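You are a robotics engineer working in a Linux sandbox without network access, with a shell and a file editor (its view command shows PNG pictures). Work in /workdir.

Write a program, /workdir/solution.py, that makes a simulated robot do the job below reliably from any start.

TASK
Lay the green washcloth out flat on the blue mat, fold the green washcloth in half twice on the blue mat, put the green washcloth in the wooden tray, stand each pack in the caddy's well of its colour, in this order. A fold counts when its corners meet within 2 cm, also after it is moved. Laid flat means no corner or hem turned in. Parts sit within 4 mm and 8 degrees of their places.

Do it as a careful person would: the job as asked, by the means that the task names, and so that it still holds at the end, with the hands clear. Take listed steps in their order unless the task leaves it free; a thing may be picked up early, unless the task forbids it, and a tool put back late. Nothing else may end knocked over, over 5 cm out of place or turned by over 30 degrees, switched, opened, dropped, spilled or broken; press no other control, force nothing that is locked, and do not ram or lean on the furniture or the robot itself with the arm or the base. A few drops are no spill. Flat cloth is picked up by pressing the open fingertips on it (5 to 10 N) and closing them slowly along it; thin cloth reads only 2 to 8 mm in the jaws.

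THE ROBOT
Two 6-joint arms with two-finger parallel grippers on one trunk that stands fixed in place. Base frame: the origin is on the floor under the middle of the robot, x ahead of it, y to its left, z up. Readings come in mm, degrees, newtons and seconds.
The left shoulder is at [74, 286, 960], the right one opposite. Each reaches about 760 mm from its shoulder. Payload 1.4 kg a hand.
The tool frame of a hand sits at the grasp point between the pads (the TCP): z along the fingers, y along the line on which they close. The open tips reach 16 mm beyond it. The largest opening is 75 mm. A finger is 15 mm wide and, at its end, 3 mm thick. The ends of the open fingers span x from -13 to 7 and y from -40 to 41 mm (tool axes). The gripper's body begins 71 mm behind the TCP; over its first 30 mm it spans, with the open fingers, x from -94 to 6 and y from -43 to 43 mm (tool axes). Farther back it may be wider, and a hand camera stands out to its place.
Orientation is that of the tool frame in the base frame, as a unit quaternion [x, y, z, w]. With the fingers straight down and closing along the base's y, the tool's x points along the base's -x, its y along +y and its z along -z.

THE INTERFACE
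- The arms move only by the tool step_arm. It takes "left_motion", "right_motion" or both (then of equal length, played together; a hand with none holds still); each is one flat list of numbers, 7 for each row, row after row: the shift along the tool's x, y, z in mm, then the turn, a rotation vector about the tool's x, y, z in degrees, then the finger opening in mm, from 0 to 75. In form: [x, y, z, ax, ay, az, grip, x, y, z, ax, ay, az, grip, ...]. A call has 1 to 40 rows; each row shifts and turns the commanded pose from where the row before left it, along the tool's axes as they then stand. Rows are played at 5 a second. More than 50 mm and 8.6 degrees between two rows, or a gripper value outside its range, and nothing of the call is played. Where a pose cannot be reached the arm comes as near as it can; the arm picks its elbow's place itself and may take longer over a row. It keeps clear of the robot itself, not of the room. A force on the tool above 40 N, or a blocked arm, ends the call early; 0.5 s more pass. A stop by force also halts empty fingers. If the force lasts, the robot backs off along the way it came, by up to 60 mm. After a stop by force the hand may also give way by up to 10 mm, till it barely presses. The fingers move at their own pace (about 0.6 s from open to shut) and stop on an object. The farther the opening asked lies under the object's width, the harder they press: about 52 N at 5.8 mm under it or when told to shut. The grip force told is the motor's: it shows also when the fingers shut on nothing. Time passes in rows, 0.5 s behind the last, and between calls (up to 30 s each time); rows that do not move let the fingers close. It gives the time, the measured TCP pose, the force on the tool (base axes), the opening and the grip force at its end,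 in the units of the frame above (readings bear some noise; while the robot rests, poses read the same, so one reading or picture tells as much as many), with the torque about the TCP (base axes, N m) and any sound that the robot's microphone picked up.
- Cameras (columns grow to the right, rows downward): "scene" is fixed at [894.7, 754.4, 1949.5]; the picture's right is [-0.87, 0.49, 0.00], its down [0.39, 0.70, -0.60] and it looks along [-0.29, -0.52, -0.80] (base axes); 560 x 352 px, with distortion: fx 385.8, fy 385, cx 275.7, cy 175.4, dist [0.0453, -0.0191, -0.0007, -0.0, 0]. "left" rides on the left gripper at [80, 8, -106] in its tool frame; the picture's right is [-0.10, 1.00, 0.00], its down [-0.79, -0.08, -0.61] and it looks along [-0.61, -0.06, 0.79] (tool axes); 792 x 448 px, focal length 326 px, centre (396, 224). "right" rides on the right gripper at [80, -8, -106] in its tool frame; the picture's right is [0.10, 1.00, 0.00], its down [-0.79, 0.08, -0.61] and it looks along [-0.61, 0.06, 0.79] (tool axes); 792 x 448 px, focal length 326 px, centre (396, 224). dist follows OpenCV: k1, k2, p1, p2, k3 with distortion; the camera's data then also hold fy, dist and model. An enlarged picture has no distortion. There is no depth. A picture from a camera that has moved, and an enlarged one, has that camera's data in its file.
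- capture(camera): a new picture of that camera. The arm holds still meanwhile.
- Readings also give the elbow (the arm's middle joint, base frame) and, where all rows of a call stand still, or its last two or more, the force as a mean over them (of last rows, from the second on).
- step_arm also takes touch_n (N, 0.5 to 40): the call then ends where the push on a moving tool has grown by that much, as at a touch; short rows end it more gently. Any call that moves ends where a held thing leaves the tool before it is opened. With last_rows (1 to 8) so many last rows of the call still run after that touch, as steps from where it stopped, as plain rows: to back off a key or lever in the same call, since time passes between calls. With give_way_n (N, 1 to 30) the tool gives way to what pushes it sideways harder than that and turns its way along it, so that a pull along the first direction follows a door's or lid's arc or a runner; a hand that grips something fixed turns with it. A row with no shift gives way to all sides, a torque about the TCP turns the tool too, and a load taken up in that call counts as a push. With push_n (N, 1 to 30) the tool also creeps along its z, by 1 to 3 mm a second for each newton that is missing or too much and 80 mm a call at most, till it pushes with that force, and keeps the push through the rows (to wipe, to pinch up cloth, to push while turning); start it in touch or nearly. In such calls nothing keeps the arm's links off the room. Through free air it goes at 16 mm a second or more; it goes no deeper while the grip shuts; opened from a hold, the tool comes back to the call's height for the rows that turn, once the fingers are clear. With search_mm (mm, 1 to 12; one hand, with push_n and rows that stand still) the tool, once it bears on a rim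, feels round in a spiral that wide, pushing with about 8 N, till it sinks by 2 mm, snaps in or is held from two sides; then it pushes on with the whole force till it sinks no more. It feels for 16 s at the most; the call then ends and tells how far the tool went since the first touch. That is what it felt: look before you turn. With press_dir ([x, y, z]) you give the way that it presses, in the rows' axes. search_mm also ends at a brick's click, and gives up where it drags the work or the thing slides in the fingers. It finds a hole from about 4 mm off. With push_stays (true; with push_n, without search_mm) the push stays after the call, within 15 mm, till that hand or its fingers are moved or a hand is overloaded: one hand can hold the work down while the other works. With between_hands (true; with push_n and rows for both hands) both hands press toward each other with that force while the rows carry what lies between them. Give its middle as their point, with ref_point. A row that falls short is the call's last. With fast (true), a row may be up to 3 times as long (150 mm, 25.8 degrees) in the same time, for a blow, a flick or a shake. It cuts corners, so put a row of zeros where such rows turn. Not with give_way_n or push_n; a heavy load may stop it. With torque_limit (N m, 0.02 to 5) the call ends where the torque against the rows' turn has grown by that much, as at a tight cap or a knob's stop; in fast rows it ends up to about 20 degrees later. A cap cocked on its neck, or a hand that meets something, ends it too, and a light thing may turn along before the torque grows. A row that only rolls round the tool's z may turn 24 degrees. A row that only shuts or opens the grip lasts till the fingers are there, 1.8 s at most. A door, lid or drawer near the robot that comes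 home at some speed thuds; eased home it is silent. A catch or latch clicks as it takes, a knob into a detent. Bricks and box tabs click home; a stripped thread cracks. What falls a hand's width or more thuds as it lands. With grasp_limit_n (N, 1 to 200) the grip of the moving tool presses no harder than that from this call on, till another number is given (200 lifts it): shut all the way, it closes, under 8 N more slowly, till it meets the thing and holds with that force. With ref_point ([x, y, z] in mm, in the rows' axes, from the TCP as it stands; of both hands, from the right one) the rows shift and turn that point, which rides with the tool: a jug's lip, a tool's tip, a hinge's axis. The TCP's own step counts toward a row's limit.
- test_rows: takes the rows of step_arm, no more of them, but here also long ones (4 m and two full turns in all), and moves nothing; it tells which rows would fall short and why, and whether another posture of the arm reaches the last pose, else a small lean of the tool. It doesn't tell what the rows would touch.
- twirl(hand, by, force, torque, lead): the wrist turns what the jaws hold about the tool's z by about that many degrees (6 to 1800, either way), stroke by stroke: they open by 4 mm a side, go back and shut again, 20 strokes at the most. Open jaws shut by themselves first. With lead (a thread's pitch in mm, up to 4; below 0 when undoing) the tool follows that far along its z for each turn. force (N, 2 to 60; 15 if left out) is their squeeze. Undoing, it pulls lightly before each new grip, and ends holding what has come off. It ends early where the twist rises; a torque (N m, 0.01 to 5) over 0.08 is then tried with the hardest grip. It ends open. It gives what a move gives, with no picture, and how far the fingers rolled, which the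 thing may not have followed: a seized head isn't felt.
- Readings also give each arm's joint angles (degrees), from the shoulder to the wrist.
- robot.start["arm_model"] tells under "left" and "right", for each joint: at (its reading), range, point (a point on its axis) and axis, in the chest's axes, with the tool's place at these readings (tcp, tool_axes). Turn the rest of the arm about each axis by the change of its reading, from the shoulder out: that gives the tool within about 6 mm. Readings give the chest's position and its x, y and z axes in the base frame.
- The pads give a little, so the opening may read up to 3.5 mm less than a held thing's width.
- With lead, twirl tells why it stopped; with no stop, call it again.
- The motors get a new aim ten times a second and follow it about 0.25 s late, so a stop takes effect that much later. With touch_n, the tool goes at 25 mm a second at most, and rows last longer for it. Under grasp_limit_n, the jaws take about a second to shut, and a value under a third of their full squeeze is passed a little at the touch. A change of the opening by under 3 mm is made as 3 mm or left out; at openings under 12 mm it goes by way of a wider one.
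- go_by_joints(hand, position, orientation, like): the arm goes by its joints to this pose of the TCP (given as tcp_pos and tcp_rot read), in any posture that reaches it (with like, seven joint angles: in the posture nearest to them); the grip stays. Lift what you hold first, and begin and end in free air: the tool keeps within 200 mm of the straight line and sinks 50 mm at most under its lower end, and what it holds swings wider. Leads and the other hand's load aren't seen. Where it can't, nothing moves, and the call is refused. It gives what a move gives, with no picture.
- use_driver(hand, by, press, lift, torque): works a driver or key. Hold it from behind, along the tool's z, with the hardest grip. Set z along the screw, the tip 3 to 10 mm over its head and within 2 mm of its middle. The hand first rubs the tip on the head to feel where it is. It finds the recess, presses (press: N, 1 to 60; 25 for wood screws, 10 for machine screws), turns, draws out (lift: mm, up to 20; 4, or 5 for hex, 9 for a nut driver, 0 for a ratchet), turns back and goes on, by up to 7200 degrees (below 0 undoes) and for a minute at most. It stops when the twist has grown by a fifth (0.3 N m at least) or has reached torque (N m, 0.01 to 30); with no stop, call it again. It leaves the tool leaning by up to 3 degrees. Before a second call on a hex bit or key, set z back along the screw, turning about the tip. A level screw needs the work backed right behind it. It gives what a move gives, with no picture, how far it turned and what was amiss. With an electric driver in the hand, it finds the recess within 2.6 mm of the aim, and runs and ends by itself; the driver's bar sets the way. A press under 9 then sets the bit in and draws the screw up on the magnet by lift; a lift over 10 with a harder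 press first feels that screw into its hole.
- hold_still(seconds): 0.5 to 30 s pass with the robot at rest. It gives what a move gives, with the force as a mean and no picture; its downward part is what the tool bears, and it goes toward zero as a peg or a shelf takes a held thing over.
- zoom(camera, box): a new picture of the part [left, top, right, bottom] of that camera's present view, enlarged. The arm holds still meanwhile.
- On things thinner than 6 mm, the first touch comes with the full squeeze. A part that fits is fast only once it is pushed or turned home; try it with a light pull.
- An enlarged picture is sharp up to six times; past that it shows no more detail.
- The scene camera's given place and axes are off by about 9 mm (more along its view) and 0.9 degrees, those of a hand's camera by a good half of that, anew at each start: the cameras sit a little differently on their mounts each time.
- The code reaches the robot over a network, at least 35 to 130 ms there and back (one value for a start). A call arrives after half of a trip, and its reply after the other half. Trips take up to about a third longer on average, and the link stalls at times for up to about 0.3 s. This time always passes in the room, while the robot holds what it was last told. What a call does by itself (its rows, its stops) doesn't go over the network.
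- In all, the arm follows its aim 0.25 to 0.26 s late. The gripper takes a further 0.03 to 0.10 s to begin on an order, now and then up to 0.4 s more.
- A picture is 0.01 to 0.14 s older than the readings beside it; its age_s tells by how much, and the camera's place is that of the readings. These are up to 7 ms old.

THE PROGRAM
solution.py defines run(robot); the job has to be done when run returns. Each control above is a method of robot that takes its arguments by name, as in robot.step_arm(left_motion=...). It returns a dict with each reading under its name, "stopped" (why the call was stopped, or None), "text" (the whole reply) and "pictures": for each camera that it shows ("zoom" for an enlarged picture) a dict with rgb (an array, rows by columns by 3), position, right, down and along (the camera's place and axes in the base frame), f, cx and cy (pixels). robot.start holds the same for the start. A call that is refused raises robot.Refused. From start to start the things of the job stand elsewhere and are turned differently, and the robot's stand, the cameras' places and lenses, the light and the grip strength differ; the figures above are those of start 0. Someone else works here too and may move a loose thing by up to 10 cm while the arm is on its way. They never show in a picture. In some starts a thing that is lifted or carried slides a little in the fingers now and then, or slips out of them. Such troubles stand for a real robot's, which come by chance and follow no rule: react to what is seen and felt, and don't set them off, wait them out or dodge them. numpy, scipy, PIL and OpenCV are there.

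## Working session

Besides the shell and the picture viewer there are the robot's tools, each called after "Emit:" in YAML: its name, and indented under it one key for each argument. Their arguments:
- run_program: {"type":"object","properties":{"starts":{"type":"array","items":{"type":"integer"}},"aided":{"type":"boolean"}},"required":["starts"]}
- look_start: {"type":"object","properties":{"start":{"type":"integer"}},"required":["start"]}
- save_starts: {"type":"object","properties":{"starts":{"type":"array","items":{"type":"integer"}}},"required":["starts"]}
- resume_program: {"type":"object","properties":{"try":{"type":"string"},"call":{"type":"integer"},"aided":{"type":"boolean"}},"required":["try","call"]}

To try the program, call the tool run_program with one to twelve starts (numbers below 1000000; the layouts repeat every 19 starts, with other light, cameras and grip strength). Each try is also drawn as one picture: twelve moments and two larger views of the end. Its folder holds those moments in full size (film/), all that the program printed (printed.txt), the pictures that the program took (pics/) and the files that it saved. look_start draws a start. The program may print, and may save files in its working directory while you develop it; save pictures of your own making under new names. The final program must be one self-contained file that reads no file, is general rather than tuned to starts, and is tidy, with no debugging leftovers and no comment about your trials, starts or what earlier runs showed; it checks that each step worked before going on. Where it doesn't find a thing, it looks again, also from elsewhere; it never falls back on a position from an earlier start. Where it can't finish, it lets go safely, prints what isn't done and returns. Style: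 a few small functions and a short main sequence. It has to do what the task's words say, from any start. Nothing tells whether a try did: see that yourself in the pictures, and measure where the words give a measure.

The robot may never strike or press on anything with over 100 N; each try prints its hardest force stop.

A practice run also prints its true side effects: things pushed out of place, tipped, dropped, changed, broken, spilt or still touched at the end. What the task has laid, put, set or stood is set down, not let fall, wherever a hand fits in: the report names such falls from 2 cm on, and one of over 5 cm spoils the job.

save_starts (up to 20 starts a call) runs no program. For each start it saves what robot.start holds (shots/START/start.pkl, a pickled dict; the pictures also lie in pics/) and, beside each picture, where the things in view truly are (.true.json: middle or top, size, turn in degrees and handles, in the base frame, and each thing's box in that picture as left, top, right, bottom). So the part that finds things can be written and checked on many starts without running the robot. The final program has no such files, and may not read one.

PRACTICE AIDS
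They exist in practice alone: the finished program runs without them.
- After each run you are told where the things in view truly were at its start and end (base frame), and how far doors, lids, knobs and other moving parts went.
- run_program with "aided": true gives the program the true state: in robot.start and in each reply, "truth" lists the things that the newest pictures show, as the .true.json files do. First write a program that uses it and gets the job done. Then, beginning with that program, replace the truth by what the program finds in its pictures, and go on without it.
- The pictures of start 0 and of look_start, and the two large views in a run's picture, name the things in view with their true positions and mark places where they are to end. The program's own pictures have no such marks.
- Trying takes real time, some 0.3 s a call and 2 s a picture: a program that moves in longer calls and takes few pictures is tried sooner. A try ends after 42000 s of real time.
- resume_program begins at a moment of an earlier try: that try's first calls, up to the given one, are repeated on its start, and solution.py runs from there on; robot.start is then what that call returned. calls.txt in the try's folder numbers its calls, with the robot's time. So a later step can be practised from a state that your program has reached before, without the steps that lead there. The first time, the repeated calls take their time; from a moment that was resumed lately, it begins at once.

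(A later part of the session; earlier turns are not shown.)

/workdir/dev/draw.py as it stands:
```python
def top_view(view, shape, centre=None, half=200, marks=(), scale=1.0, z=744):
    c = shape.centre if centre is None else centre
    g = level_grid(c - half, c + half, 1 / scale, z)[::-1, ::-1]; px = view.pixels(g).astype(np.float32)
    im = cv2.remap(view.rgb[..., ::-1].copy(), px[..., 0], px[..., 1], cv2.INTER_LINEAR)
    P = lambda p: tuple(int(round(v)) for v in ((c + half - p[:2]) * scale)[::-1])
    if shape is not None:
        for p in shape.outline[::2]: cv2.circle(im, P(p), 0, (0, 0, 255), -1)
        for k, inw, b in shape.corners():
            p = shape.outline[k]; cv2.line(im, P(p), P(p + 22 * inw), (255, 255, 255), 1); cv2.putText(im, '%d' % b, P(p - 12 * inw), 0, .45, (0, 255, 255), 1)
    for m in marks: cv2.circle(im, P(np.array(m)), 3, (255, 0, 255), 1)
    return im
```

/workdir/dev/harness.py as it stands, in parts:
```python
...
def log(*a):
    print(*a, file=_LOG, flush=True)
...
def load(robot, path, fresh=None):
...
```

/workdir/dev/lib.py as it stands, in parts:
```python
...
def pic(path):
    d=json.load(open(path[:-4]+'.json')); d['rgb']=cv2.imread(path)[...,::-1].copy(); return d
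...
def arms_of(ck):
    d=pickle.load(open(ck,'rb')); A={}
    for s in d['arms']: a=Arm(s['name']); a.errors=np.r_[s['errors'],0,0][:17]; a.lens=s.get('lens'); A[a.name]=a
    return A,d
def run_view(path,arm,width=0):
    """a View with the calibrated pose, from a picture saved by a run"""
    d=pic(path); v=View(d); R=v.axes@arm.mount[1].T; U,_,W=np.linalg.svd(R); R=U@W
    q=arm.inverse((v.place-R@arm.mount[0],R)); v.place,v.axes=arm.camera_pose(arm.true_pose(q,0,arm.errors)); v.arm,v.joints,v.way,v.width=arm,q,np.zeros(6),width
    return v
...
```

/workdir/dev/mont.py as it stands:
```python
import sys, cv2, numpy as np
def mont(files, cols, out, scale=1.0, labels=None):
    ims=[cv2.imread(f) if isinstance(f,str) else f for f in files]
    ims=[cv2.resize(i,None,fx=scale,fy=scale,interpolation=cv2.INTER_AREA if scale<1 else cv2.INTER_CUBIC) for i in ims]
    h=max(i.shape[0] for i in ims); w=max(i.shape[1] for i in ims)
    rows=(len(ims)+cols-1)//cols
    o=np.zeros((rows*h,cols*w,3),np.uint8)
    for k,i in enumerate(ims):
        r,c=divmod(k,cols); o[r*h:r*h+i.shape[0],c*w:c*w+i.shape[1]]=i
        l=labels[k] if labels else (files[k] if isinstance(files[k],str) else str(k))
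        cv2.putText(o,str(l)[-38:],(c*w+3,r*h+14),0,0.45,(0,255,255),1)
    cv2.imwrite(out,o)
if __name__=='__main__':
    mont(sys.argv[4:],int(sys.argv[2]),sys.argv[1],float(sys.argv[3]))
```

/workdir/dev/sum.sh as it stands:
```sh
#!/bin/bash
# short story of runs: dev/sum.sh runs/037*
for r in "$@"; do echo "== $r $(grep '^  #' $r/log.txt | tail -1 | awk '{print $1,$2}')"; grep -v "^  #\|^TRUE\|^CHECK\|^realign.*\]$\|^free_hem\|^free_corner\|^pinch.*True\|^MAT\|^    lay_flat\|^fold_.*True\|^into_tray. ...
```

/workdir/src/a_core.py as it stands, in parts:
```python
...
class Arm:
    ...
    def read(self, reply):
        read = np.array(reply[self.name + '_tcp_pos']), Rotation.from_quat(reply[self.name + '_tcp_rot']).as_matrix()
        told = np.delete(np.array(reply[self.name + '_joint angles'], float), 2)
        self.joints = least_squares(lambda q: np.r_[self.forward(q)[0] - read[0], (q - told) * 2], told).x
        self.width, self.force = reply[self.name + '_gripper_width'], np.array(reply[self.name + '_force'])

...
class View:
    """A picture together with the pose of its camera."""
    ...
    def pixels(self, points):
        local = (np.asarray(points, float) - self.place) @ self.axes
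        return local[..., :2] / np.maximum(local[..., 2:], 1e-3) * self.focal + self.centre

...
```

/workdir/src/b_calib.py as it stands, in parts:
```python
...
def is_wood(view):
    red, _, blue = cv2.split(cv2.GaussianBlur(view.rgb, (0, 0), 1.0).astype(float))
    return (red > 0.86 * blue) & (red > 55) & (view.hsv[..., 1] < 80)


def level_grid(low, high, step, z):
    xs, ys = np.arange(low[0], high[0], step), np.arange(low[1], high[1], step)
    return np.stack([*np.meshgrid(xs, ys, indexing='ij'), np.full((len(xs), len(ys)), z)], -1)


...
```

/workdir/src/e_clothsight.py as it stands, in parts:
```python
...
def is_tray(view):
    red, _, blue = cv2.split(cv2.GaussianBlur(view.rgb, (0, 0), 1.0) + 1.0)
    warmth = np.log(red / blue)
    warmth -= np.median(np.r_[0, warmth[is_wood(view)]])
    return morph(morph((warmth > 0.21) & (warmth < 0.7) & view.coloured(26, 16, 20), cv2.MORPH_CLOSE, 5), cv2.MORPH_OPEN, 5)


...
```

Emit:
run_program:
  starts: [2,3,11,13]
  aided: true

```text
start 2: the program ran to its end; ended at 783 s after 533 calls; force stops 0; side effects: none; picture: runs/042_start2/film.png
truly, at the start (base frame, mm): green washcloth middle [422.0, 358.0, 755.0], its own corners [[505.0, 358.0, 766.0], [487.0, 278.0, 743.0], [434.0, 238.0, 747.0], [320.0, 450.0, 744.0]], 46% lying open; blue mat top [528.0, 0.0, 741.0], turned -90.0 degrees; towel basket top [683.0, 336.0, 745.0], turned -78.0 degrees; baby shampoo bottle middle [330.0, -239.0, 795.0], turned -164.0 degrees; hair rinse bottle middle [466.0, -233.0, 790.0], turned -85.0 degrees; curl spray can middle [370.0, -309.0, 792.0], turned 108.0 degrees; hair butter jar middle [373.0, -406.0, 767.0], turned -84.0 degrees; scalp oil bottle middle [338.0, -469.0, 775.0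], turned -60.0 degrees; hair foam bottle middle [399.0, -234.0, 782.0], turned 21.0 degrees; white hair wash caddy middle [588.0, -310.0, 755.0], turned -90.0 degrees
truly, at the end (base frame, mm): green washcloth middle [681.0, 330.0, 760.0], its own corners [[616.0, 386.0, 765.0], [616.0, 385.0, 748.0], [612.0, 374.0, 779.0], [617.0, 384.0, 771.0]], 25% lying open; blue mat top [528.0, 0.0, 741.0], turned -90.0 degrees; towel basket top [683.0, 336.0, 745.0], turned -78.0 degrees; baby shampoo bottle middle [626.0, -247.0, 800.0], turned 174.0 degrees; hair rinse bottle middle [626.0, -309.0, 795.0], turned -125.0 degrees; curl spray can middle [628.0, -375.0, 797.0], turned 91.0 degrees; hair butter jar middle [560.0, -245.0, 772.0], turned -59.0 degrees; scalp oil bottle middle [560.0, -311.0, 780.0], turned -61.0 degrees; hair foam bottle middle [559.0, -373.0, 787.0], turned 1.0 degrees; white hair wash caddy middle [587.0, -310.0, 755.0], turned -90.0 degrees; yellow toddler t-shirt middle [547.0, 641.0, 760.0], its own corners (two of the hem, then the upper outer ends) [[502.0, 663.0, 741.0], [534.0, 659.0, 742.0], [485.0, 672.0, 743.0], [577.0, 588.0, 741.0]], the middle of its top edge [554.0, 711.0, 742.0], 28% lying open
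done

start 3: the program ran to its end; ended at 1123 s after 410 calls; force stops 0; side effects: none; picture: runs/042_start3/film.png
truly, at the start (base frame, mm): green washcloth middle [453.0, 415.0, 755.0], its own corners [[533.0, 416.0, 765.0], [523.0, 341.0, 743.0], [454.0, 293.0, 743.0], [347.0, 500.0, 744.0]], 46% lying open; blue mat top [528.0, 50.0, 741.0], turned -90.0 degrees; towel basket top [742.0, 369.0, 745.0], turned -102.0 degrees; baby shampoo bottle middle [441.0, -255.0, 795.0], turned -49.0 degrees; hair rinse bottle middle [472.0, -399.0, 790.0], turned 119.0 degrees; curl spray can middle [412.0, -330.0, 792.0], turned 169.0 degrees; hair butter jar middle [332.0, -356.0, 767.0], turned -20.0 degrees; scalp oil bottle middle [394.0, -392.0, 775.0], turned -177.0 degrees; hair foam bottle middle [351.0, -229.0, 782.0], turned 165.0 degrees; white hair wash caddy middle [588.0, -260.0, 755.0], turned -90.0 degrees
truly, at the end (base frame, mm): green washcloth middle [553.0, 60.0, 750.0], its own corners [[591.0, 19.0, 744.0], [445.0, 202.0, 748.0], [583.0, 121.0, 773.0], [627.0, -107.0, 744.0]], 55% lying open; blue mat top [528.0, 50.0, 741.0], turned -90.0 degrees; towel basket top [742.0, 369.0, 745.0], turned -102.0 degrees; baby shampoo bottle middle [441.0, -255.0, 795.0], turned -49.0 degrees; hair rinse bottle middle [472.0, -399.0, 790.0], turned 119.0 degrees; curl spray can middle [412.0, -330.0, 792.0], turned 169.0 degrees; hair butter jar middle [332.0, -356.0, 767.0], turned -20.0 degrees; scalp oil bottle middle [394.0, -392.0, 775.0], turned -177.0 degrees; hair foam bottle middle [351.0, -229.0, 782.0], turned 165.0 degrees; white hair wash caddy middle [588.0, -260.0, 755.0], turned -90.0 degrees
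EXC the washcloth could not be laid flat

start 11: the program ran to its end; ended at 1156 s after 567 calls; force stops 0; side effects: none; picture: runs/042_start11/film.png
truly, at the start (base frame, mm): green washcloth middle [273.0, 245.0, 755.0], its own corners [[352.0, 245.0, 765.0], [342.0, 172.0, 744.0], [268.0, 121.0, 743.0], [169.0, 332.0, 744.0]], 46% lying open; blue mat top [378.0, -100.0, 741.0], turned -90.0 degrees; towel basket top [571.0, 219.0, 745.0], turned -102.0 degrees; baby shampoo bottle middle [293.0, -402.0, 795.0], turned 88.0 degrees; hair rinse bottle middle [292.0, -465.0, 790.0], turned -168.0 degrees; curl spray can middle [318.0, -345.0, 792.0], turned -112.0 degrees; hair butter jar middle [207.0, -574.0, 767.0], turned 100.0 degrees; scalp oil bottle middle [235.0, -340.0, 775.0], turned 159.0 degrees; hair foam bottle middle [235.0, -467.0, 782.0], turned 87.0 degrees; white hair wash caddy middle [438.0, -410.0, 755.0], turned -90.0 degrees; wooden tray middle [571.0, 219.0, 760.0], turned -102.0 degrees
truly, at the end (base frame, mm): green washcloth middle [569.0, 225.0, 762.0], its own corners [[502.0, 181.0, 767.0], [498.0, 184.0, 748.0], [505.0, 168.0, 777.0], [492.0, 178.0, 773.0]], 24% lying open; blue mat top [378.0, -100.0, 741.0], turned -90.0 degrees; baby shampoo bottle middle [477.0, -347.0, 800.0], turned 106.0 degrees; hair rinse bottle middle [477.0, -409.0, 795.0], turned -147.0 degrees; curl spray can middle [477.0, -473.0, 797.0], turned -169.0 degrees; hair butter jar middle [207.0, -574.0, 767.0], turned 100.0 degrees; scalp oil bottle middle [235.0, -340.0, 775.0], turned 159.0 degrees; hair foam bottle middle [410.0, -475.0, 787.0], turned 90.0 degrees; white hair wash caddy middle [438.0,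 -410.0, 755.0], turned -90.0 degrees; yellow toddler t-shirt middle [397.0, 542.0, 760.0], its own corners (two of the hem, then the upper outer ends) [[352.0, 563.0, 741.0], [384.0, 559.0, 742.0], [335.0, 572.0, 743.0], [427.0, 488.0, 741.0]], the middle of its top edge [404.0, 611.0, 742.0], 28% lying open; wooden tray middle [571.0, 219.0, 760.0], turned -102.0 degrees
EXC not in their wells: orange, green

start 13: the program ran to its end; ended at 97 s after 61 calls; force stops 0; side effects: none; picture: runs/042_start13/film.png
truly, at the start (base frame, mm): green washcloth middle [326.0, 354.0, 756.0], its own corners [[406.0, 354.0, 767.0], [395.0, 279.0, 743.0], [315.0, 233.0, 744.0], [230.0, 444.0, 744.0]], 45% lying open; blue mat top [428.0, 0.0, 741.0], turned -90.0 degrees; towel basket top [557.0, 354.0, 745.0], turned -86.0 degrees; baby shampoo bottle middle [239.0, -327.0, 795.0], turned -12.0 degrees; hair rinse bottle middle [276.0, -425.0, 790.0], turned 25.0 degrees; curl spray can middle [371.0, -257.0, 792.0], turned 169.0 degrees; hair butter jar middle [349.0, -376.0, 767.0], turned 98.0 degrees; scalp oil bottle middle [309.0, -226.0, 775.0], turned 170.0 degrees; hair foam bottle middle [245.0, -236.0, 782.0], turned 136.0 degrees; white hair wash caddy middle [488.0, -310.0, 755.0], turned -90.0 degrees; wooden tray middle [557.0, 354.0, 760.0], turned -86.0 degrees
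truly, at the end (base frame, mm): green washcloth middle [326.0, 354.0, 756.0], its own corners [[406.0, 354.0, 767.0], [395.0, 279.0, 743.0], [315.0, 233.0, 744.0], [230.0, 444.0, 744.0]], 45% lying open; blue mat top [428.0, 0.0, 741.0], turned -90.0 degrees; towel basket top [557.0, 354.0, 745.0], turned -86.0 degrees; hair rinse bottle middle [276.0, -425.0, 790.0], turned 25.0 degrees; curl spray can middle [371.0, -257.0, 792.0], turned 169.0 degrees; hair butter jar middle [349.0, -376.0, 767.0], turned 98.0 degrees; scalp oil bottle middle [309.0, -226.0, 775.0], turned 170.0 degrees; hair foam bottle middle [245.0, -236.0, 782.0], turned 136.0 degrees; white hair wash caddy middle [488.0, -310.0, 755.0], turned -90.0 degrees; wooden tray middle [557.0, 354.0, 760.0], turned -86.0 degrees
EXC the wooden tray was not found
```

```bash
cd /workdir; W=125 dev/sum.sh runs/042_start3 | head -42; python3 dev/mont.py /tmp/m.png 5 0.8 runs/042_start3/t_0{1,2,3,4,5,6}.png runs/042_start11/t_0{2,3}.png runs/042_start2/t_0{2,3}.png
```

```text
== runs/042_start3 #410 t=1122.7
SEE 1 S([469.5, 402.3] [202.1, 220.2] yaw 4.8 a 0.50 u 0) v2 lack 54.8 fill 0.729 [765.0, 743.0, 743.0, 744.0] 0.46 spread 23
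drag (left ([465.0, 313.2] R(-75,0)) ([540.6, -63.0, 784.8] R(-81,36))) -> True
SEE 2 S([552.0, 85.5] [274.3, 258.0] yaw -42.7 a 0.80 u 0) v3 lack 85.1 fill 0.729 [743.0, 745.0, 757.0, 745.0] 0.78 spread 3
take_hem (-38.86 1) -> True
SEE 3 S([479.8, 41.5] [259.4, 255.9] yaw 0.6 a 0.98 u 0) v3 lack 8.5 fill 0.955 [744.0, 746.0, 745.0, 744.0] 0.97 spread 359
take_hem (0.58 1) -> True
    fold_once D(7,126|751) C(-1,125|745) B(-2,-131|744) A(-3,-120|749)
SEE 4 S([456.3, 51.9] [132.4, 265.1] yaw 1.4 a 0.51 u 0) v1 lack 12.8 fill 0.943 [751.0, 745.0, 744.0, 749.0] 0.51 spread 257
    fold_again D(16,37|749) C(9,34|744) B(-41,-108|744) A(17,37|766)
SEE 5 S([432.4, 80.5] [169.1, 188.3] yaw -0.0 a 0.33 u 0) v2 lack 57.1 fill 0.676 [749.0, 744.0, 744.0, 766.0] 0.35 spread 15
SEE 6 S([433.6, 79.4] [171.3, 197.3] yaw -1.0 a 0.36 u 0) v2 lack 60.8 fill 0.681 [749.0, 744.0, 744.0, 766.0] 0.35 spread 15
drag (left ([500.9, 160.0] R(44,0)) ([625.1, 135.6, 785.2] R(16,27))) -> True
SEE 7 S([546.4, 127.1] [173.2, 200.7] yaw -36.8 a 0.36 u 0) v3 lack 63.9 fill 0.665 [749.0, 745.0, 744.0, 761.0] 0.35 spread 
drag (left ([460.4, 119.9] R(-33,0)) ([392.0, -42.3, 784.0] R(12,0))) -> True
SEE 8 S([451.2, 8.7] [177.4, 193.7] yaw 4.4 a 0.36 u 0) v1 lack 57.1 fill 0.670 [749.0, 744.0, 746.0, 761.0] 0.35 spread 163
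drag (left ([514.2, 93.4] R(41,0)) ([432.0, 447.7, 784.0] R(86,0))) -> True
SEE 9 S([467.0, 333.8] [269.4, 144.7] yaw -42.1 a 0.50 u 0) v2 lack 68.0 fill 0.824 [743.0, 743.0, 744.0, 744.0] 0.48 spread 
drag (left ([504.6, 226.7] R(-92,0)) ([569.5, -33.3, 784.8] R(-74,36))) -> True
SEE 10 S([549.3, 72.8] [141.6, 270.5] yaw 32.4 a 0.49 u 0) v1 lack 63.6 fill 0.822 [744.0, 743.0, 744.0, 751.0] 0.48 spread 2
drag (left ([528.0, 197.2] R(76,0)) ([432.0, 447.7, 784.0] R(-253,0))) -> True
SEE 11 S([479.5, 338.2] [269.2, 145.1] yaw -34.3 a 0.50 u 0) v2 lack 67.7 fill 0.824 [743.0, 743.0, 744.0, 750.0] 0.48 spread
drag (left ([556.9, 249.7] R(-57,3)) ([627.4, -30.8, 783.1] R(-68,51))) -> True
SEE 12 S([612.3, 63.8] [141.8, 270.2] yaw 30.8 a 0.52 u 0) v2 lack 24.8 fill 0.870 [744.0, 744.0, 747.0, 764.0] 0.49 spread 2
drag (left ([523.3, 125.8] R(-5,6)) ([392.0, 47.7, 784.0] R(4,0))) -> True
SEE 13 S([500.4, 41.8] [264.7, 142.3] yaw -28.3 a 0.49 u 0) v2 lack 22.3 fill 0.832 [758.0, 743.0, 745.0, 754.0] 0.48 spread 
drag (left ([425.4, 142.6] R(-64,0)) ([392.0, -12.3, 784.0] R(-19,0))) -> True
SEE 14 S([493.3, -19.9] [263.1, 147.3] yaw 21.1 a 0.46 u 0) v2 lack 26.9 fill 0.771 [754.0, 743.0, 745.0, 754.0] 0.46 spread 
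drag (left ([371.4, -13.7] R(-4,0)) ([432.0, 447.7, 784.0] R(-49,0))) -> True
SEE 15 S([476.8, 335.6] [293.8, 171.0] yaw -43.8 a 0.45 u 0) v4 lack 83.5 fill 0.572 [745.0, 750.0, 750.0, 761.0] 0.41 spread
drag (left ([475.2, 250.3] R(-77,0)) ([540.5, -63.0, 784.8] R(-81,36))) -> True
SEE 16 S([538.4, 8.8] [164.6, 281.1] yaw 44.8 a 0.41 u 0) v1 lack 71.9 fill 0.577 [746.0, 750.0, 760.0, 761.0] 0.42 spread 24
drag (left ([467.9, 30.5] R(29,0)) ([392.0, -12.3, 784.0] R(8,0))) -> True
SEE 17 S([500.1, -8.6] [254.0, 153.9] yaw -28.4 a 0.39 u 0) v2 lack 52.1 fill 0.636 [753.0, 752.0, 755.0, 744.0] 0.39 spread 
drag (left ([431.5, 85.7] R(-36,0)) ([432.0, 447.7, 784.0] R(-81,0))) -> True
SEE 18 S([454.4, 343.4] [141.7, 268.1] yaw 34.0 a 0.41 u 0) v3 lack 77.7 fill 0.699 [743.0, 745.0, 760.0, 744.0] 0.39 spread 
drag (left ([449.4, 262.0] R(83,0)) ([542.1, -9.0, 785.0] R(89,12))) -> True
SEE 19 S([531.7, 84.5] [141.9, 269.6] yaw 27.8 a 0.39 u 0) v1 lack 65.2 fill 0.652 [743.0, 744.0, 767.0, 744.0] 0.38 spread 2
drag (left ([603.8, -5.7] R(-62,36)) ([567.7, -35.6, 785.1] R(-57,30))) -> True
SEE 20 S([525.6, 69.3] [141.1, 282.8] yaw 13.7 a 0.40 u 0) v1 lack 64.2 fill 0.645 [744.0, 744.0, 763.0, 744.0] 0.4 spread 22
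drag (left ([505.1, 187.3] R(-71,0)) ([421.3, -42.0, 784.3] R(-26,3))) -> True
SEE 21 S([502.4, -6.2] [136.5, 239.1] yaw -38.2 a 0.32 u 0) v3 lack 59.0 fill 0.626 [744.0, 743.0, 745.0, 747.0] 0.29 spread 
```

View /tmp/m.png

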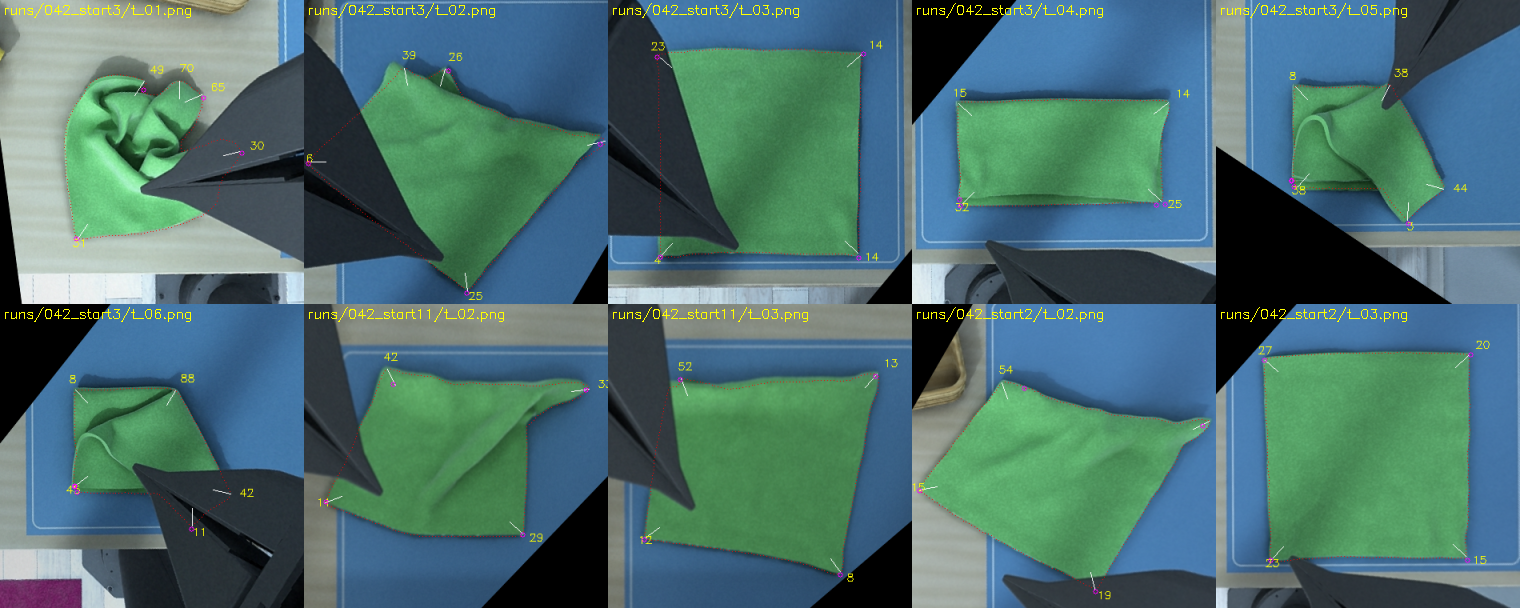

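```bash
cd /workdir && awk '/CHECKPOINT fold_again1/,/^fold_again/' runs/042_start3/log.txt | cut -c1-190; for r in runs/03[5-8]_start* runs/04[02]_start*; do awk -v r=$r '/CHECKPOINT fold_again/{on=1} on&&/step_arm/{last=$0} on&&/^pinch/{n=split(last,a," "); w=a[n]} on&&/^    fold_again/{print r,w,$0; on=0; w=""}' $r/log.txt; done
```

```text
CHECKPOINT fold_again1 104
  #105 t=194.9 rt=3.1 step_arm 26  l:[429.7, -40.5, 832.7] F[1.1, -0.7, 0.3] w48.0
  #106 t=194.9 rt=0.6 capture  {'camera': 'left'}
realign (S([456.3, 51.9] [132.4, 265.1] yaw 1.4 a 0.51 u 0) [395.3, -68.8] 100) -> [-1.3, -3.5, 1.6]
  #107 t=196.5 rt=0.9 step_arm 5  l:[429.5, -43.0, 786.2] F[-1.3, 0.5, 0.2] w48.0
  #108 t=197.9 rt=0.8 step_arm 4  l:[429.0, -43.0, 786.3] F[-2.5, 1.7, -0.1] w48.0
  #109 t=199.7 rt=3.1 step_arm 6  l:[429.0, -45.5, 762.5] F[0.5, 1.2, 6.0] w48.0
  #110 t=202.8 rt=12.6 step_arm 13  l:[432.9, -33.2, 763.5] F[0.5, -2.1, 3.7] w4.3
  #111 t=204.5 rt=5.4 step_arm 4  l:[430.9, -35.9, 769.9] F[-2.4, 2.2, 0.4] w4.3
pinch ({left:([443.7, -51.5] R(1,9))} [391.3, 180.0]) -> True
  #112 t=208.4 rt=10.8 step_arm 17  l:[430.7, 132.8, 810.6] F[-0.4, 0.7, 0.4] w3.9
  #113 t=208.4 rt=0.9 capture  {'camera': 'left'}
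realign (S([456.3, 51.9] [132.4, 265.1] yaw 1.4 a 0.51 u 0) [391.3, 180.0] 100) -> [-0.9, -12.2, 0.1]
  #114 t=210.1 rt=5.1 step_arm 5  l:[429.5, 153.4, 763.6] F[-1.7, 0.0, 1.2] w3.9
  #115 t=211.5 rt=4.0 step_arm 4  l:[428.3, 150.4, 765.3] F[-1.3, 0.3, 0.2] w3.9
  #116 t=213.4 rt=5.3 step_arm 7  l:[429.9, 139.5, 778.4] F[0.3, 0.3, -1.0] w35.9
  #117 t=216.0 rt=5.0 step_arm 10  l:[426.6, 166.2, 861.3] F[-0.7, 0.1, -0.4] w35.9
fold_again (S([456.3, 51.9] [132.4, 265.1] yaw 1.4 a 0.51 u 0)) -> True
runs/037_start0      fold_again D(-6,126|759) C(6,123|744) B(11,-129|744) A(-12,-121|761)
runs/037_start0      fold_again D(-6,126|759) C(6,123|744) B(11,-129|744) A(-12,-121|761)
runs/037_start0      fold_again D(-6,126|759) C(6,123|744) B(11,-129|744) A(-12,-121|761)
runs/037_start0      fold_again D(-6,126|759) C(6,123|744) B(12,-129|744) A(-11,-121|761)
runs/037_start0      fold_again D(-6,126|759) C(6,123|744) B(12,-129|744) A(-11,-121|761)
runs/037_start0      fold_again D(-6,126|759) C(6,123|744) B(11,-129|744) A(-12,-121|761)
runs/037_start0      fold_again D(-6,126|759) C(6,123|744) B(11,-129|744) A(-12,-121|761)
runs/037_start0      fold_again D(-6,126|759) C(6,123|744) B(11,-129|744) A(-12,-121|761)
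runs/037_start0      fold_again D(-6,126|759) C(6,123|744) B(12,-129|744) A(-11,-121|761)
runs/037_start0 w3.7     fold_again D(-9,39|760) C(-1,36|744) B(-33,-121|784) A(44,46|759)
runs/037_start1 w6.9     fold_again D(-0,-5|750) C(-7,-6|745) B(2,-0|762) A(6,11|760)
runs/038_start0      fold_again D(-45,118|750) C(-53,113|744) B(50,-121|744) A(48,-110|750)
runs/038_start6 w8.4     fold_again D(2,-6|750) C(-1,-7|744) B(1,1|762) A(-3,11|755)
runs/040_start0      fold_again D(-30,121|750) C(-40,120|744) B(35,-125|744) A(35,-116|749)
runs/040_start0 w6.5     fold_again D(6,-3|750) C(-3,-5|744) B(-5,-1|764) A(1,9|758)
runs/040_start9      fold_again D(-30,117|750) C(-39,121|746) B(35,-123|744) A(34,-115|749)
runs/040_start9 w7.3     fold_again D(4,-6|750) C(-4,-4|745) B(-2,0|763) A(2,9|758)
runs/042_start11      fold_again D(8,124|752) C(1,125|745) B(-4,-130|744) A(-5,-119|750)
runs/042_start11      fold_again D(5,124|752) C(-2,125|745) B(-1,-130|744) A(-2,-119|750)
runs/042_start11      fold_again D(4,124|752) C(-3,125|745) B(-0,-130|744) A(-2,-119|750)
runs/042_start11      fold_again D(-0,126|752) C(-7,127|745) B(5,-131|744) A(2,-121|750)
runs/042_start11 w6.3     fold_again D(4,-2|750) C(-3,-3|744) B(-3,-4|767) A(2,8|763)
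runs/042_start2 w8.2     fold_again D(2,4|750) C(-5,3|745) B(-0,-8|768) A(4,2|766)
runs/042_start3 w4.3     fold_again D(16,37|749) C(9,34|744) B(-41,-108|744) A(17,37|766)
```

```bash
cd /workdir && ls runs/042_start3/pics | grep -v json | sed -n '/^10[0-9]\|^11[0-4]/p' | tr '\n' ' '; grep "^SEE 4\|^TRUE fold_once" runs/042_start3/log.txt | cut -c1-220; sed -n '/CHECKPOINT fold_once1/,/^fold_once/p' runs/042_start3/log.txt | grep "free_\|pinch" | cut -c1-150
```

```text
109_left.png 111_left.png 112_right.png 114_left.png TRUE fold_once [[397, 183, 751], [389, 182, 745], [391, -74, 744], [390, -63, 749]] mid [453.  57. 748.] open 0.51 top 762.0 spread 257
SEE 4 S([456.3, 51.9] [132.4, 265.1] yaw 1.4 a 0.51 u 0) views 1 lack 12.8 fill 0.943 [[397, 183], [389, 182], [391, -74], [390, -63]] [751.0, 745.0, 744.0, 749.0] 0.51 spread 257
free_corner (135.58 [349.8, 166.1] 45) -> [352.6, 165.9]
free_corner (-134.42 [353.4, -80.1] 45) -> [351.5, -79.8]
pinch ({left:([367.7, 156.1] R(-9,0)) right:([366.4, -69.7] R(11,0))} [351.6, 43.0]) -> True
free_corner (135.58 [455.5, 142.0, 820.7] 130) -> None
free_hem (0.58) -> None
free_corner (135.58 [436.5, 142.3, 809.3] 130) -> [396.1, 181.2]
free_corner (-134.42 [440.3, -46.1, 808.7] 130) -> [395.1, -74.8]
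free_hem (0.58) -> ([395.6, 53.2] -0.22)
free_corner (134.78 [433.3, 148.5, 787.3] 130) -> [395.3, 182.1]
free_corner (-135.22 [435.6, -39.9, 790.1] 130) -> [394.9, -74.3]
free_hem (-0.22) -> ([395.1, 53.9] -0.09)
```

```bash
cd /workdir && ls runs/042_start3/pics | grep -v json | tr '\n' ' ' | cut -c1-900; echo; sed -n '100,106p' runs/042_start3/calls.txt | cut -c1-120; cat > /tmp/a.py <<'E'
exec(open('/workdir/dev/lib.py').read())
d,C=pickle.load(open('runs/042_start3/sh_04.pkl','rb')); o=d['outline']; print(C.round())
m=(o[:,1]<-60); print(o[m][::5].round().astype(int).tolist())
E
python3 /tmp/a.py
```

```text
000_left.png 000_right.png 000_scene.png 005_left.png 007_left.png 009_left.png 012_left.png 014_left.png 016_left.png 017_zoom.png 024_right.png 026_right.png 028_right.png 031_right.png 033_right.png 035_right.png 036_zoom.png 042_left.png 044_left.png 045_scene.png 047_left.png 050_left.png 065_scene.png 068_left.png 070_left.png 073_left.png 075_left.png 076_right.png 088_scene.png 090_left.png 092_left.png 095_left.png 096_scene.png 098_left.png 099_right.png 109_left.png 111_left.png 112_right.png 114_left.png 115_right.png 121_scene.png 122_scene.png 124_left.png 127_left.png 135_left.png 140_scene.png 141_scene.png 143_left.png 145_left.png 146_scene.png 148_left.png 150_left.png 164_scene.png 166_left.png 168_left.png 170_left.png 184_scene.png 186_left.png 199_scene.png 201_left.png 203_left.png 219_scene.png 221_left.png 233_scene.png 235_left.png 237_left.png 249_scene.png 25

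100 183.6 s step_arm
101 183.6 s capture
102 183.7 s capture
103 189.0 s step_arm
104 189.0 s capture
105 194.9 s step_arm
106 194.9 s capture
[[397. 183.]
 [389. 182.]
 [391. -74.]
 [390. -63.]]
[[393, -61], [397, -70], [407, -71], [416, -70], [426, -70], [436, -69], [446, -69], [456, -70], [466, -70], [476, -70], [486, -72], [495, -75], [505, -78], [514, -79], [520, -73], [521, -63]]
```

```bash
cd /workdir && cat > /tmp/a.py <<'E'
exec(open('/workdir/dev/lib.py').read())
A,d=arms_of('runs/042_start3/ck_fold_again1.pkl'); sh,C=pickle.load(open('runs/042_start3/sh_04.pkl','rb')); ims=[]
for n,w in (('124',0),('127',48)):
    v=run_view(f'runs/042_start3/pics/{n}_left.png',A['left'],w); print(v.place.round())
    c=np.array([455,-45.]); half=90; sc=3.5
    g=level_grid(c-half,c+half,1/sc,747)[::-1,::-1]; px=v.pixels(g).astype(np.float32)
    im=cv2.remap(v.rgb[...,::-1].copy(),px[...,0],px[...,1],cv2.INTER_CUBIC)
    P=lambda p: tuple(int(round(x)) for x in ((c+half-p[:2])*sc)[::-1])
    for p in sh['outline'][::2]: cv2.circle(im,P(p),1,(0,0,255),-1)
    for p in C: cv2.circle(im,P(p),5,(255,0,255),1)
    ims.append(im)
cv2.imwrite('/tmp/m.png',np.hstack(ims))
E
python3 /tmp/a.py
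```

```text
[ 391.  189. 1100.]
[353. -42. 920.]
```

View /tmp/m.png

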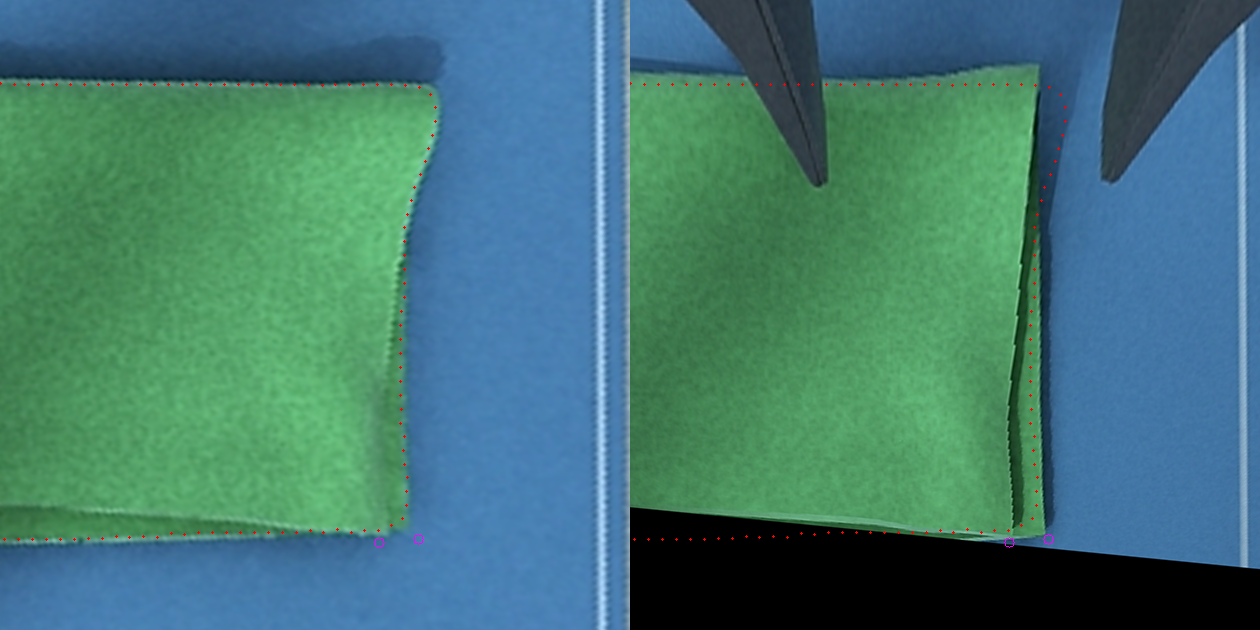

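```bash
cd /workdir && W=135 dev/sum.sh runs/042_start11 | grep -v watch_caddy | head -30; grep -c "watch_caddy" runs/042_start11/log.txt; grep "^  #" runs/042_start11/log.txt | awk '{print $1,$2,$4,$5,$6,$7}' | sed -n '/#2[3-9][0-9] \|#[3-5][0-9][0-9] /p' | grep "grasp_limit" | tr '\n' ';' | cut -c1-600; echo; sed -n '36,70p' runs/042_start13/log.txt | cut -c1-140
```

```text
== runs/042_start11 #567 t=1156.4
SEE 1 S([265.2, 234.3] [194.5, 222.9] yaw 3.6 a 0.50 u 0) v2 lack 52.1 fill 0.746 [765.0, 744.0, 743.0, 744.0] 0.46 spread 236
drag (right ([260.0, 144.0] R(-256,3)) ([523.8, -190.3, 784.0] R(-239,0))) -> True
SEE 2 S([440.9, -61.1] [206.2, 317.7] yaw -4.2 a 0.67 u 0) v3 lack 69.5 fill 0.664 [745.0, 743.0, 752.0, 745.0] 0.65 spread 354
drag (right ([359.3, -128.2] R(45,0)) ([313.8, -160.3, 784.0] R(38,0))) -> True
SEE 3 S([433.7, -82.1] [255.5, 260.0] yaw -10.5 a 0.85 u 0) v3 lack 52.9 fill 0.829 [745.0, 745.0, 750.0, 745.0] 0.83 spread 354
take_hem (-10.27 1) -> True
SEE 4 S([417.5, -69.3] [261.3, 259.4] yaw 1.0 a 1.00 u 0) v3 lack 8.0 fill 0.950 [746.0, 746.0, 746.0, 744.0] 0.97 spread 359
take_hem (0.99 1) -> True
    fold_once D(12,124|752) C(5,125|745) B(-8,-130|744) A(-9,-119|750)
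SEE 5 S([397.6, -63.4] [134.2, 265.9] yaw -1.1 a 0.52 u 0) v2 lack 13.0 fill 0.935 [752.0, 745.0, 744.0, 750.0] 0.53 spread 255
fold_again  -> False
    fold_again D(8,124|752) C(1,125|745) B(-4,-130|744) A(-5,-119|750)
SEE 6 S([396.4, -62.2] [133.3, 265.6] yaw -2.3 a 0.51 u 0) v2 lack 12.7 fill 0.938 [752.0, 745.0, 744.0, 750.0] 0.53 spread 255
fold_again  -> False
    fold_again D(5,124|752) C(-2,125|745) B(-1,-130|744) A(-2,-119|750)
SEE 7 S([396.8, -61.9] [133.9, 265.9] yaw -2.6 a 0.52 u 0) v2 lack 12.8 fill 0.936 [752.0, 745.0, 744.0, 750.0] 0.53 spread 255
fold_again  -> False
    fold_again D(4,124|752) C(-3,125|745) B(-0,-130|744) A(-2,-119|750)
SEE 8 S([397.1, -62.5] [134.0, 265.3] yaw -2.7 a 0.52 u 0) v2 lack 11.6 fill 0.939 [752.0, 745.0, 744.0, 750.0] 0.53 spread 255
slide (S([397.1, -62.5] [134.0, 265.3] yaw -2.7 a 0.52 u 0) [303.8, -50.3] 2.71) -> True
fold_again  -> False
    fold_again D(-0,126|752) C(-7,127|745) B(5,-131|744) A(2,-121|750)
SEE 9 S([311.1, -49.1] [131.5, 263.6] yaw -0.0 a 0.51 u 0) v2 lack 11.3 fill 0.952 [752.0, 745.0, 744.0, 750.0] 0.51 spread 258
    fold_again D(4,-2|750) C(-3,-3|744) B(-3,-4|767) A(2,8|763)
SEE 10 S([307.6, 10.9] [135.5, 138.4] yaw -1.1 a 0.27 u 0) v2 lack 7.9 fill 0.938 [750.0, 744.0, 767.0, 763.0] 0.27 spread 13
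    into_tray D(3,3|767) C(-1,6|748) B(6,-10|777) A(-7,0|773)
SEE 11 S([563.0, 220.7] [136.1, 151.7] yaw -11.9 a 0.26 u 0) v2 lack 22.5 fill 0.819 [767.0, 748.0, 777.0, 773.0] 0.24 spread 17
<run_path>.GiveUp: not in their wells: orange, green
  #341 t=635.9 rt=0.8 step_arm 13  right hand out of reach, approached as far as the arm can: row 4 (row 4: the arm would meet the robot's body; short
4
#240 t=498.9 step_arm 5 {'grasp_limit_n': 200};#250 t=513.7 step_arm 5 {'grasp_limit_n': 36.0};#274 t=542.7 step_arm 5 {'grasp_limit_n': 200};#284 t=557.5 step_arm 5 {'grasp_limit_n': 36.0};#300 t=580.3 step_arm 5 {'grasp_limit_n': 200};#310 t=596.3 step_arm 5 {'grasp_limit_n': 36.0};#336 t=628.4 step_arm 5 {'grasp_limit_n': 200};

  #36 t=56.7 rt=1.7 step_arm 5  l:[370.8, 506.4, 967.0] F[0.5, 0.0, -1.0] w75.1
  #37 t=56.7 rt=0.5 capture  {'camera': 'left'}
  #38 t=59.5 rt=1.7 step_arm 9  l:[542.8, 406.1, 889.0] F[0.1, 0.8, 0.0] w0.0 r:[292.5, -377.1, 991.2] F[1.2, -0.1, -1.1] w74.8
  #39 t=59.5 rt=0.7 capture  {'camera': 'left'}
  #40 t=62.1 rt=1.5 step_arm 5  l:[541.2, 405.6, 887.6] F[-2.3, -0.1, -0.1] w75.1
  #41 t=62.1 rt=0.5 capture  {'camera': 'left'}
  #42 t=64.6 rt=1.5 step_arm 7  l:[452.2, 295.4, 921.5] F[1.7, -0.2, 0.8] w0.0 r:[291.9, -376.7, 991.8] F[0.5, -0.5, 0.0] w74.8
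  #43 t=64.6 rt=0.7 capture  {'camera': 'left'}
  #44 t=67.4 rt=1.6 step_arm 5  l:[452.5, 295.8, 921.3] F[-0.7, 0.3, 0.6] w75.1
  #45 t=67.4 rt=0.5 capture  {'camera': 'left'}
  #46 t=72.7 rt=3.7 step_arm 20  l:[480.1, 290.0, 969.6] F[2.2, -0.2, 1.1] w0.0 r:[292.4, -377.2, 992.0] F[-0.1, -0.2, 0.2] w74.8
  #47 t=72.7 rt=0.7 capture  {'camera': 'left'}
  #48 t=75.1 rt=1.4 step_arm 5  l:[480.1, 289.7, 969.4] F[0.3, 0.2, -1.0] w74.8
  #49 t=75.1 rt=0.6 capture  {'camera': 'left'}
  #50 t=80.3 rt=3.5 step_arm 19  l:[350.4, 395.1, 1008.6] F[0.7, 0.2, 1.1] w0.0 r:[292.2, -377.0, 992.7] F[1.2, -0.5, -0.2] w74.8
  #51 t=80.3 rt=0.7 capture  {'camera': 'left'}
  #52 t=83.4 rt=2.0 step_arm 5  l:[351.0, 395.0, 1008.5] F[1.5, 0.1, 0.4] w75.1
  #53 t=83.4 rt=0.6 capture  {'camera': 'left'}
  #54 t=87.9 rt=2.8 step_arm 14  l:[467.4, 65.3, 943.7] F[0.5, -0.5, 0.6] w0.0 r:[292.9, -377.3, 993.5] F[1.9, -1.1, -0.2] w74.8
  #55 t=87.9 rt=0.6 capture  {'camera': 'left'}
  #56 t=91.1 rt=2.1 step_arm 5  l:[467.5, 65.7, 940.9] F[-0.5, 1.0, -0.2] w75.1
  #57 t=91.1 rt=0.6 capture  {'camera': 'left'}
  #58 t=93.5 rt=1.5 step_arm 3  l:[467.0, 64.8, 943.4] F[0.9, -0.3, -0.8] w0.0 r:[292.6, -377.5, 993.3] F[-0.5, -0.5, -1.3] w74.8
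  #59 t=93.5 rt=0.7 capture  {'camera': 'left'}
  #60 t=96.8 rt=2.1 step_arm 5  l:[467.7, 64.7, 942.3] F[0.3, -0.5, 0.7] w75.1
  #61 t=96.8 rt=0.6 capture  {'camera': 'left'}
Traceback (most recent call last):
  File "solution.py", line 2110, in run
    rig.off=rig.mat[:2]-np.array(T['blue mat']['top'][:2]); see_tray(rig,views); log('MAT',rig.mat,'TRAY',_brief(rig.tray),T['wooden tray'][
                                                            ~~~~~~~~^^^^^^^^^^^
  File "solution.py", line 1052, in see_tray
    raise GiveUp('the wooden tray was not found')
<run_path>.GiveUp: the wooden tray was not found
```

```bash
cd /workdir && ls runs/042_start13/pics | grep -v json | tail -9 | tr '\n' ' '; python3 dev/mont.py /tmp/m.png 4 0.5 $(ls runs/042_start13/pics/*_left.png | tail -12)
```

```text
054_left.png 057_left.png 059_left.png 062_left.png 064_left.png 067_left.png 069_left.png 072_left.png 074_left.png 
```

View /tmp/m.png

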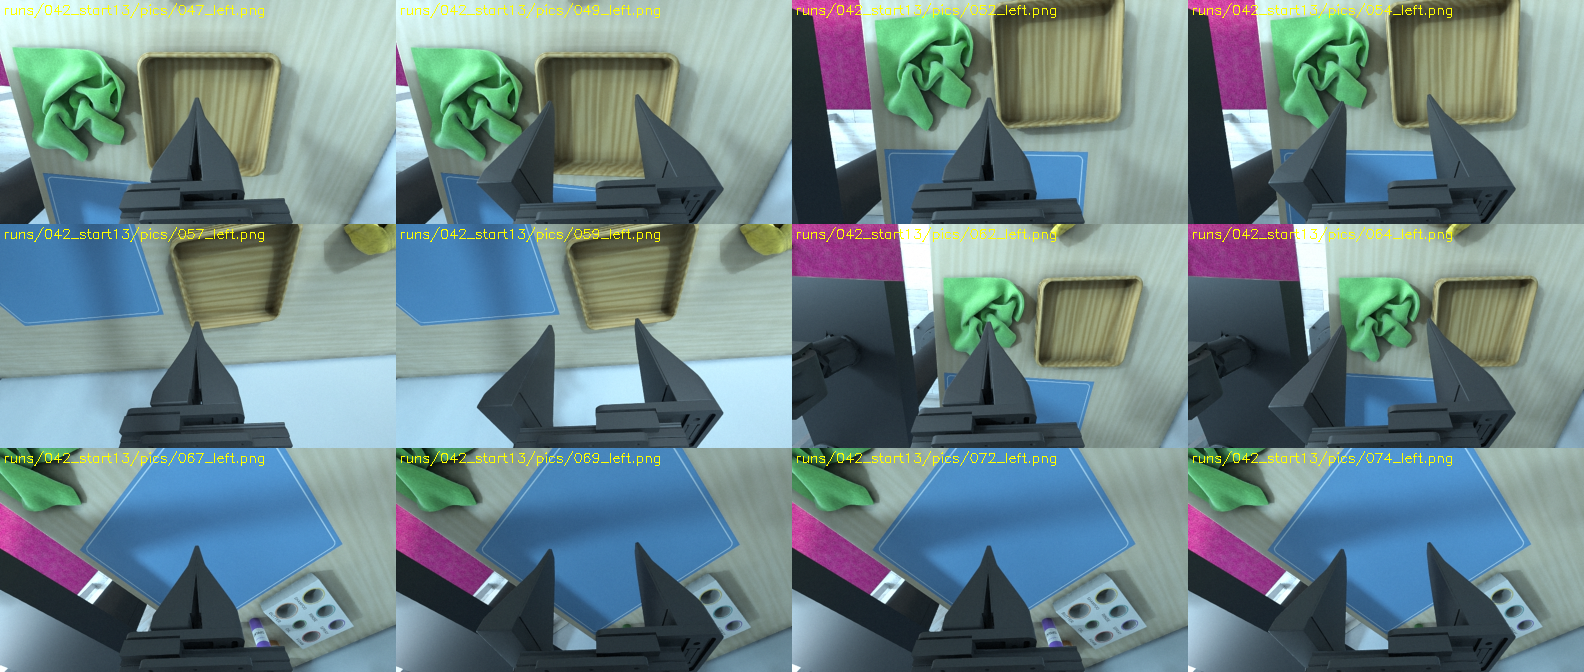

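```bash
cd /workdir && grep -n "def is_wood" -A4 src/b_calib.py; cat > /tmp/a.py <<'E'
exec(open('/workdir/dev/lib.py').read())
ims=[]
for n in ('047','052','062'):
    v=View(pic(f'runs/042_start13/pics/{n}_left.png')); m=is_tray(v)
    red,_,blue=cv2.split(cv2.GaussianBlur(v.rgb,(0,0),1.0)+1.0); w=np.log(red/blue); base=np.median(np.r_[0,w[is_wood(v)]]); print(n,'base %.2f'%base,is_wood(v).mean().round(2))
    im=v.rgb[...,::-1].copy(); im[m]=im[m]*0.5+[0,0,120]; im[is_wood(v)]=im[is_wood(v)]*0.5+[120,0,0]
    ims.append(np.vstack([im,cv2.applyColorMap(np.clip((w-base)*255,0,255).astype(np.uint8),cv2.COLORMAP_JET)]))
cv2.imwrite('/tmp/m.png',cv2.resize(np.hstack(ims),None,fx=.6,fy=.6))
E
python3 /tmp/a.py
```

```text
10:def is_wood(view):
11-    red, _, blue = cv2.split(cv2.GaussianBlur(view.rgb, (0, 0), 1.0).astype(float))
12-    return (red > 0.86 * blue) & (red > 55) & (view.hsv[..., 1] < 80)
13-
14-
047 base -0.08 0.66
052 base -0.07 0.51
062 base -0.07 0.46
```

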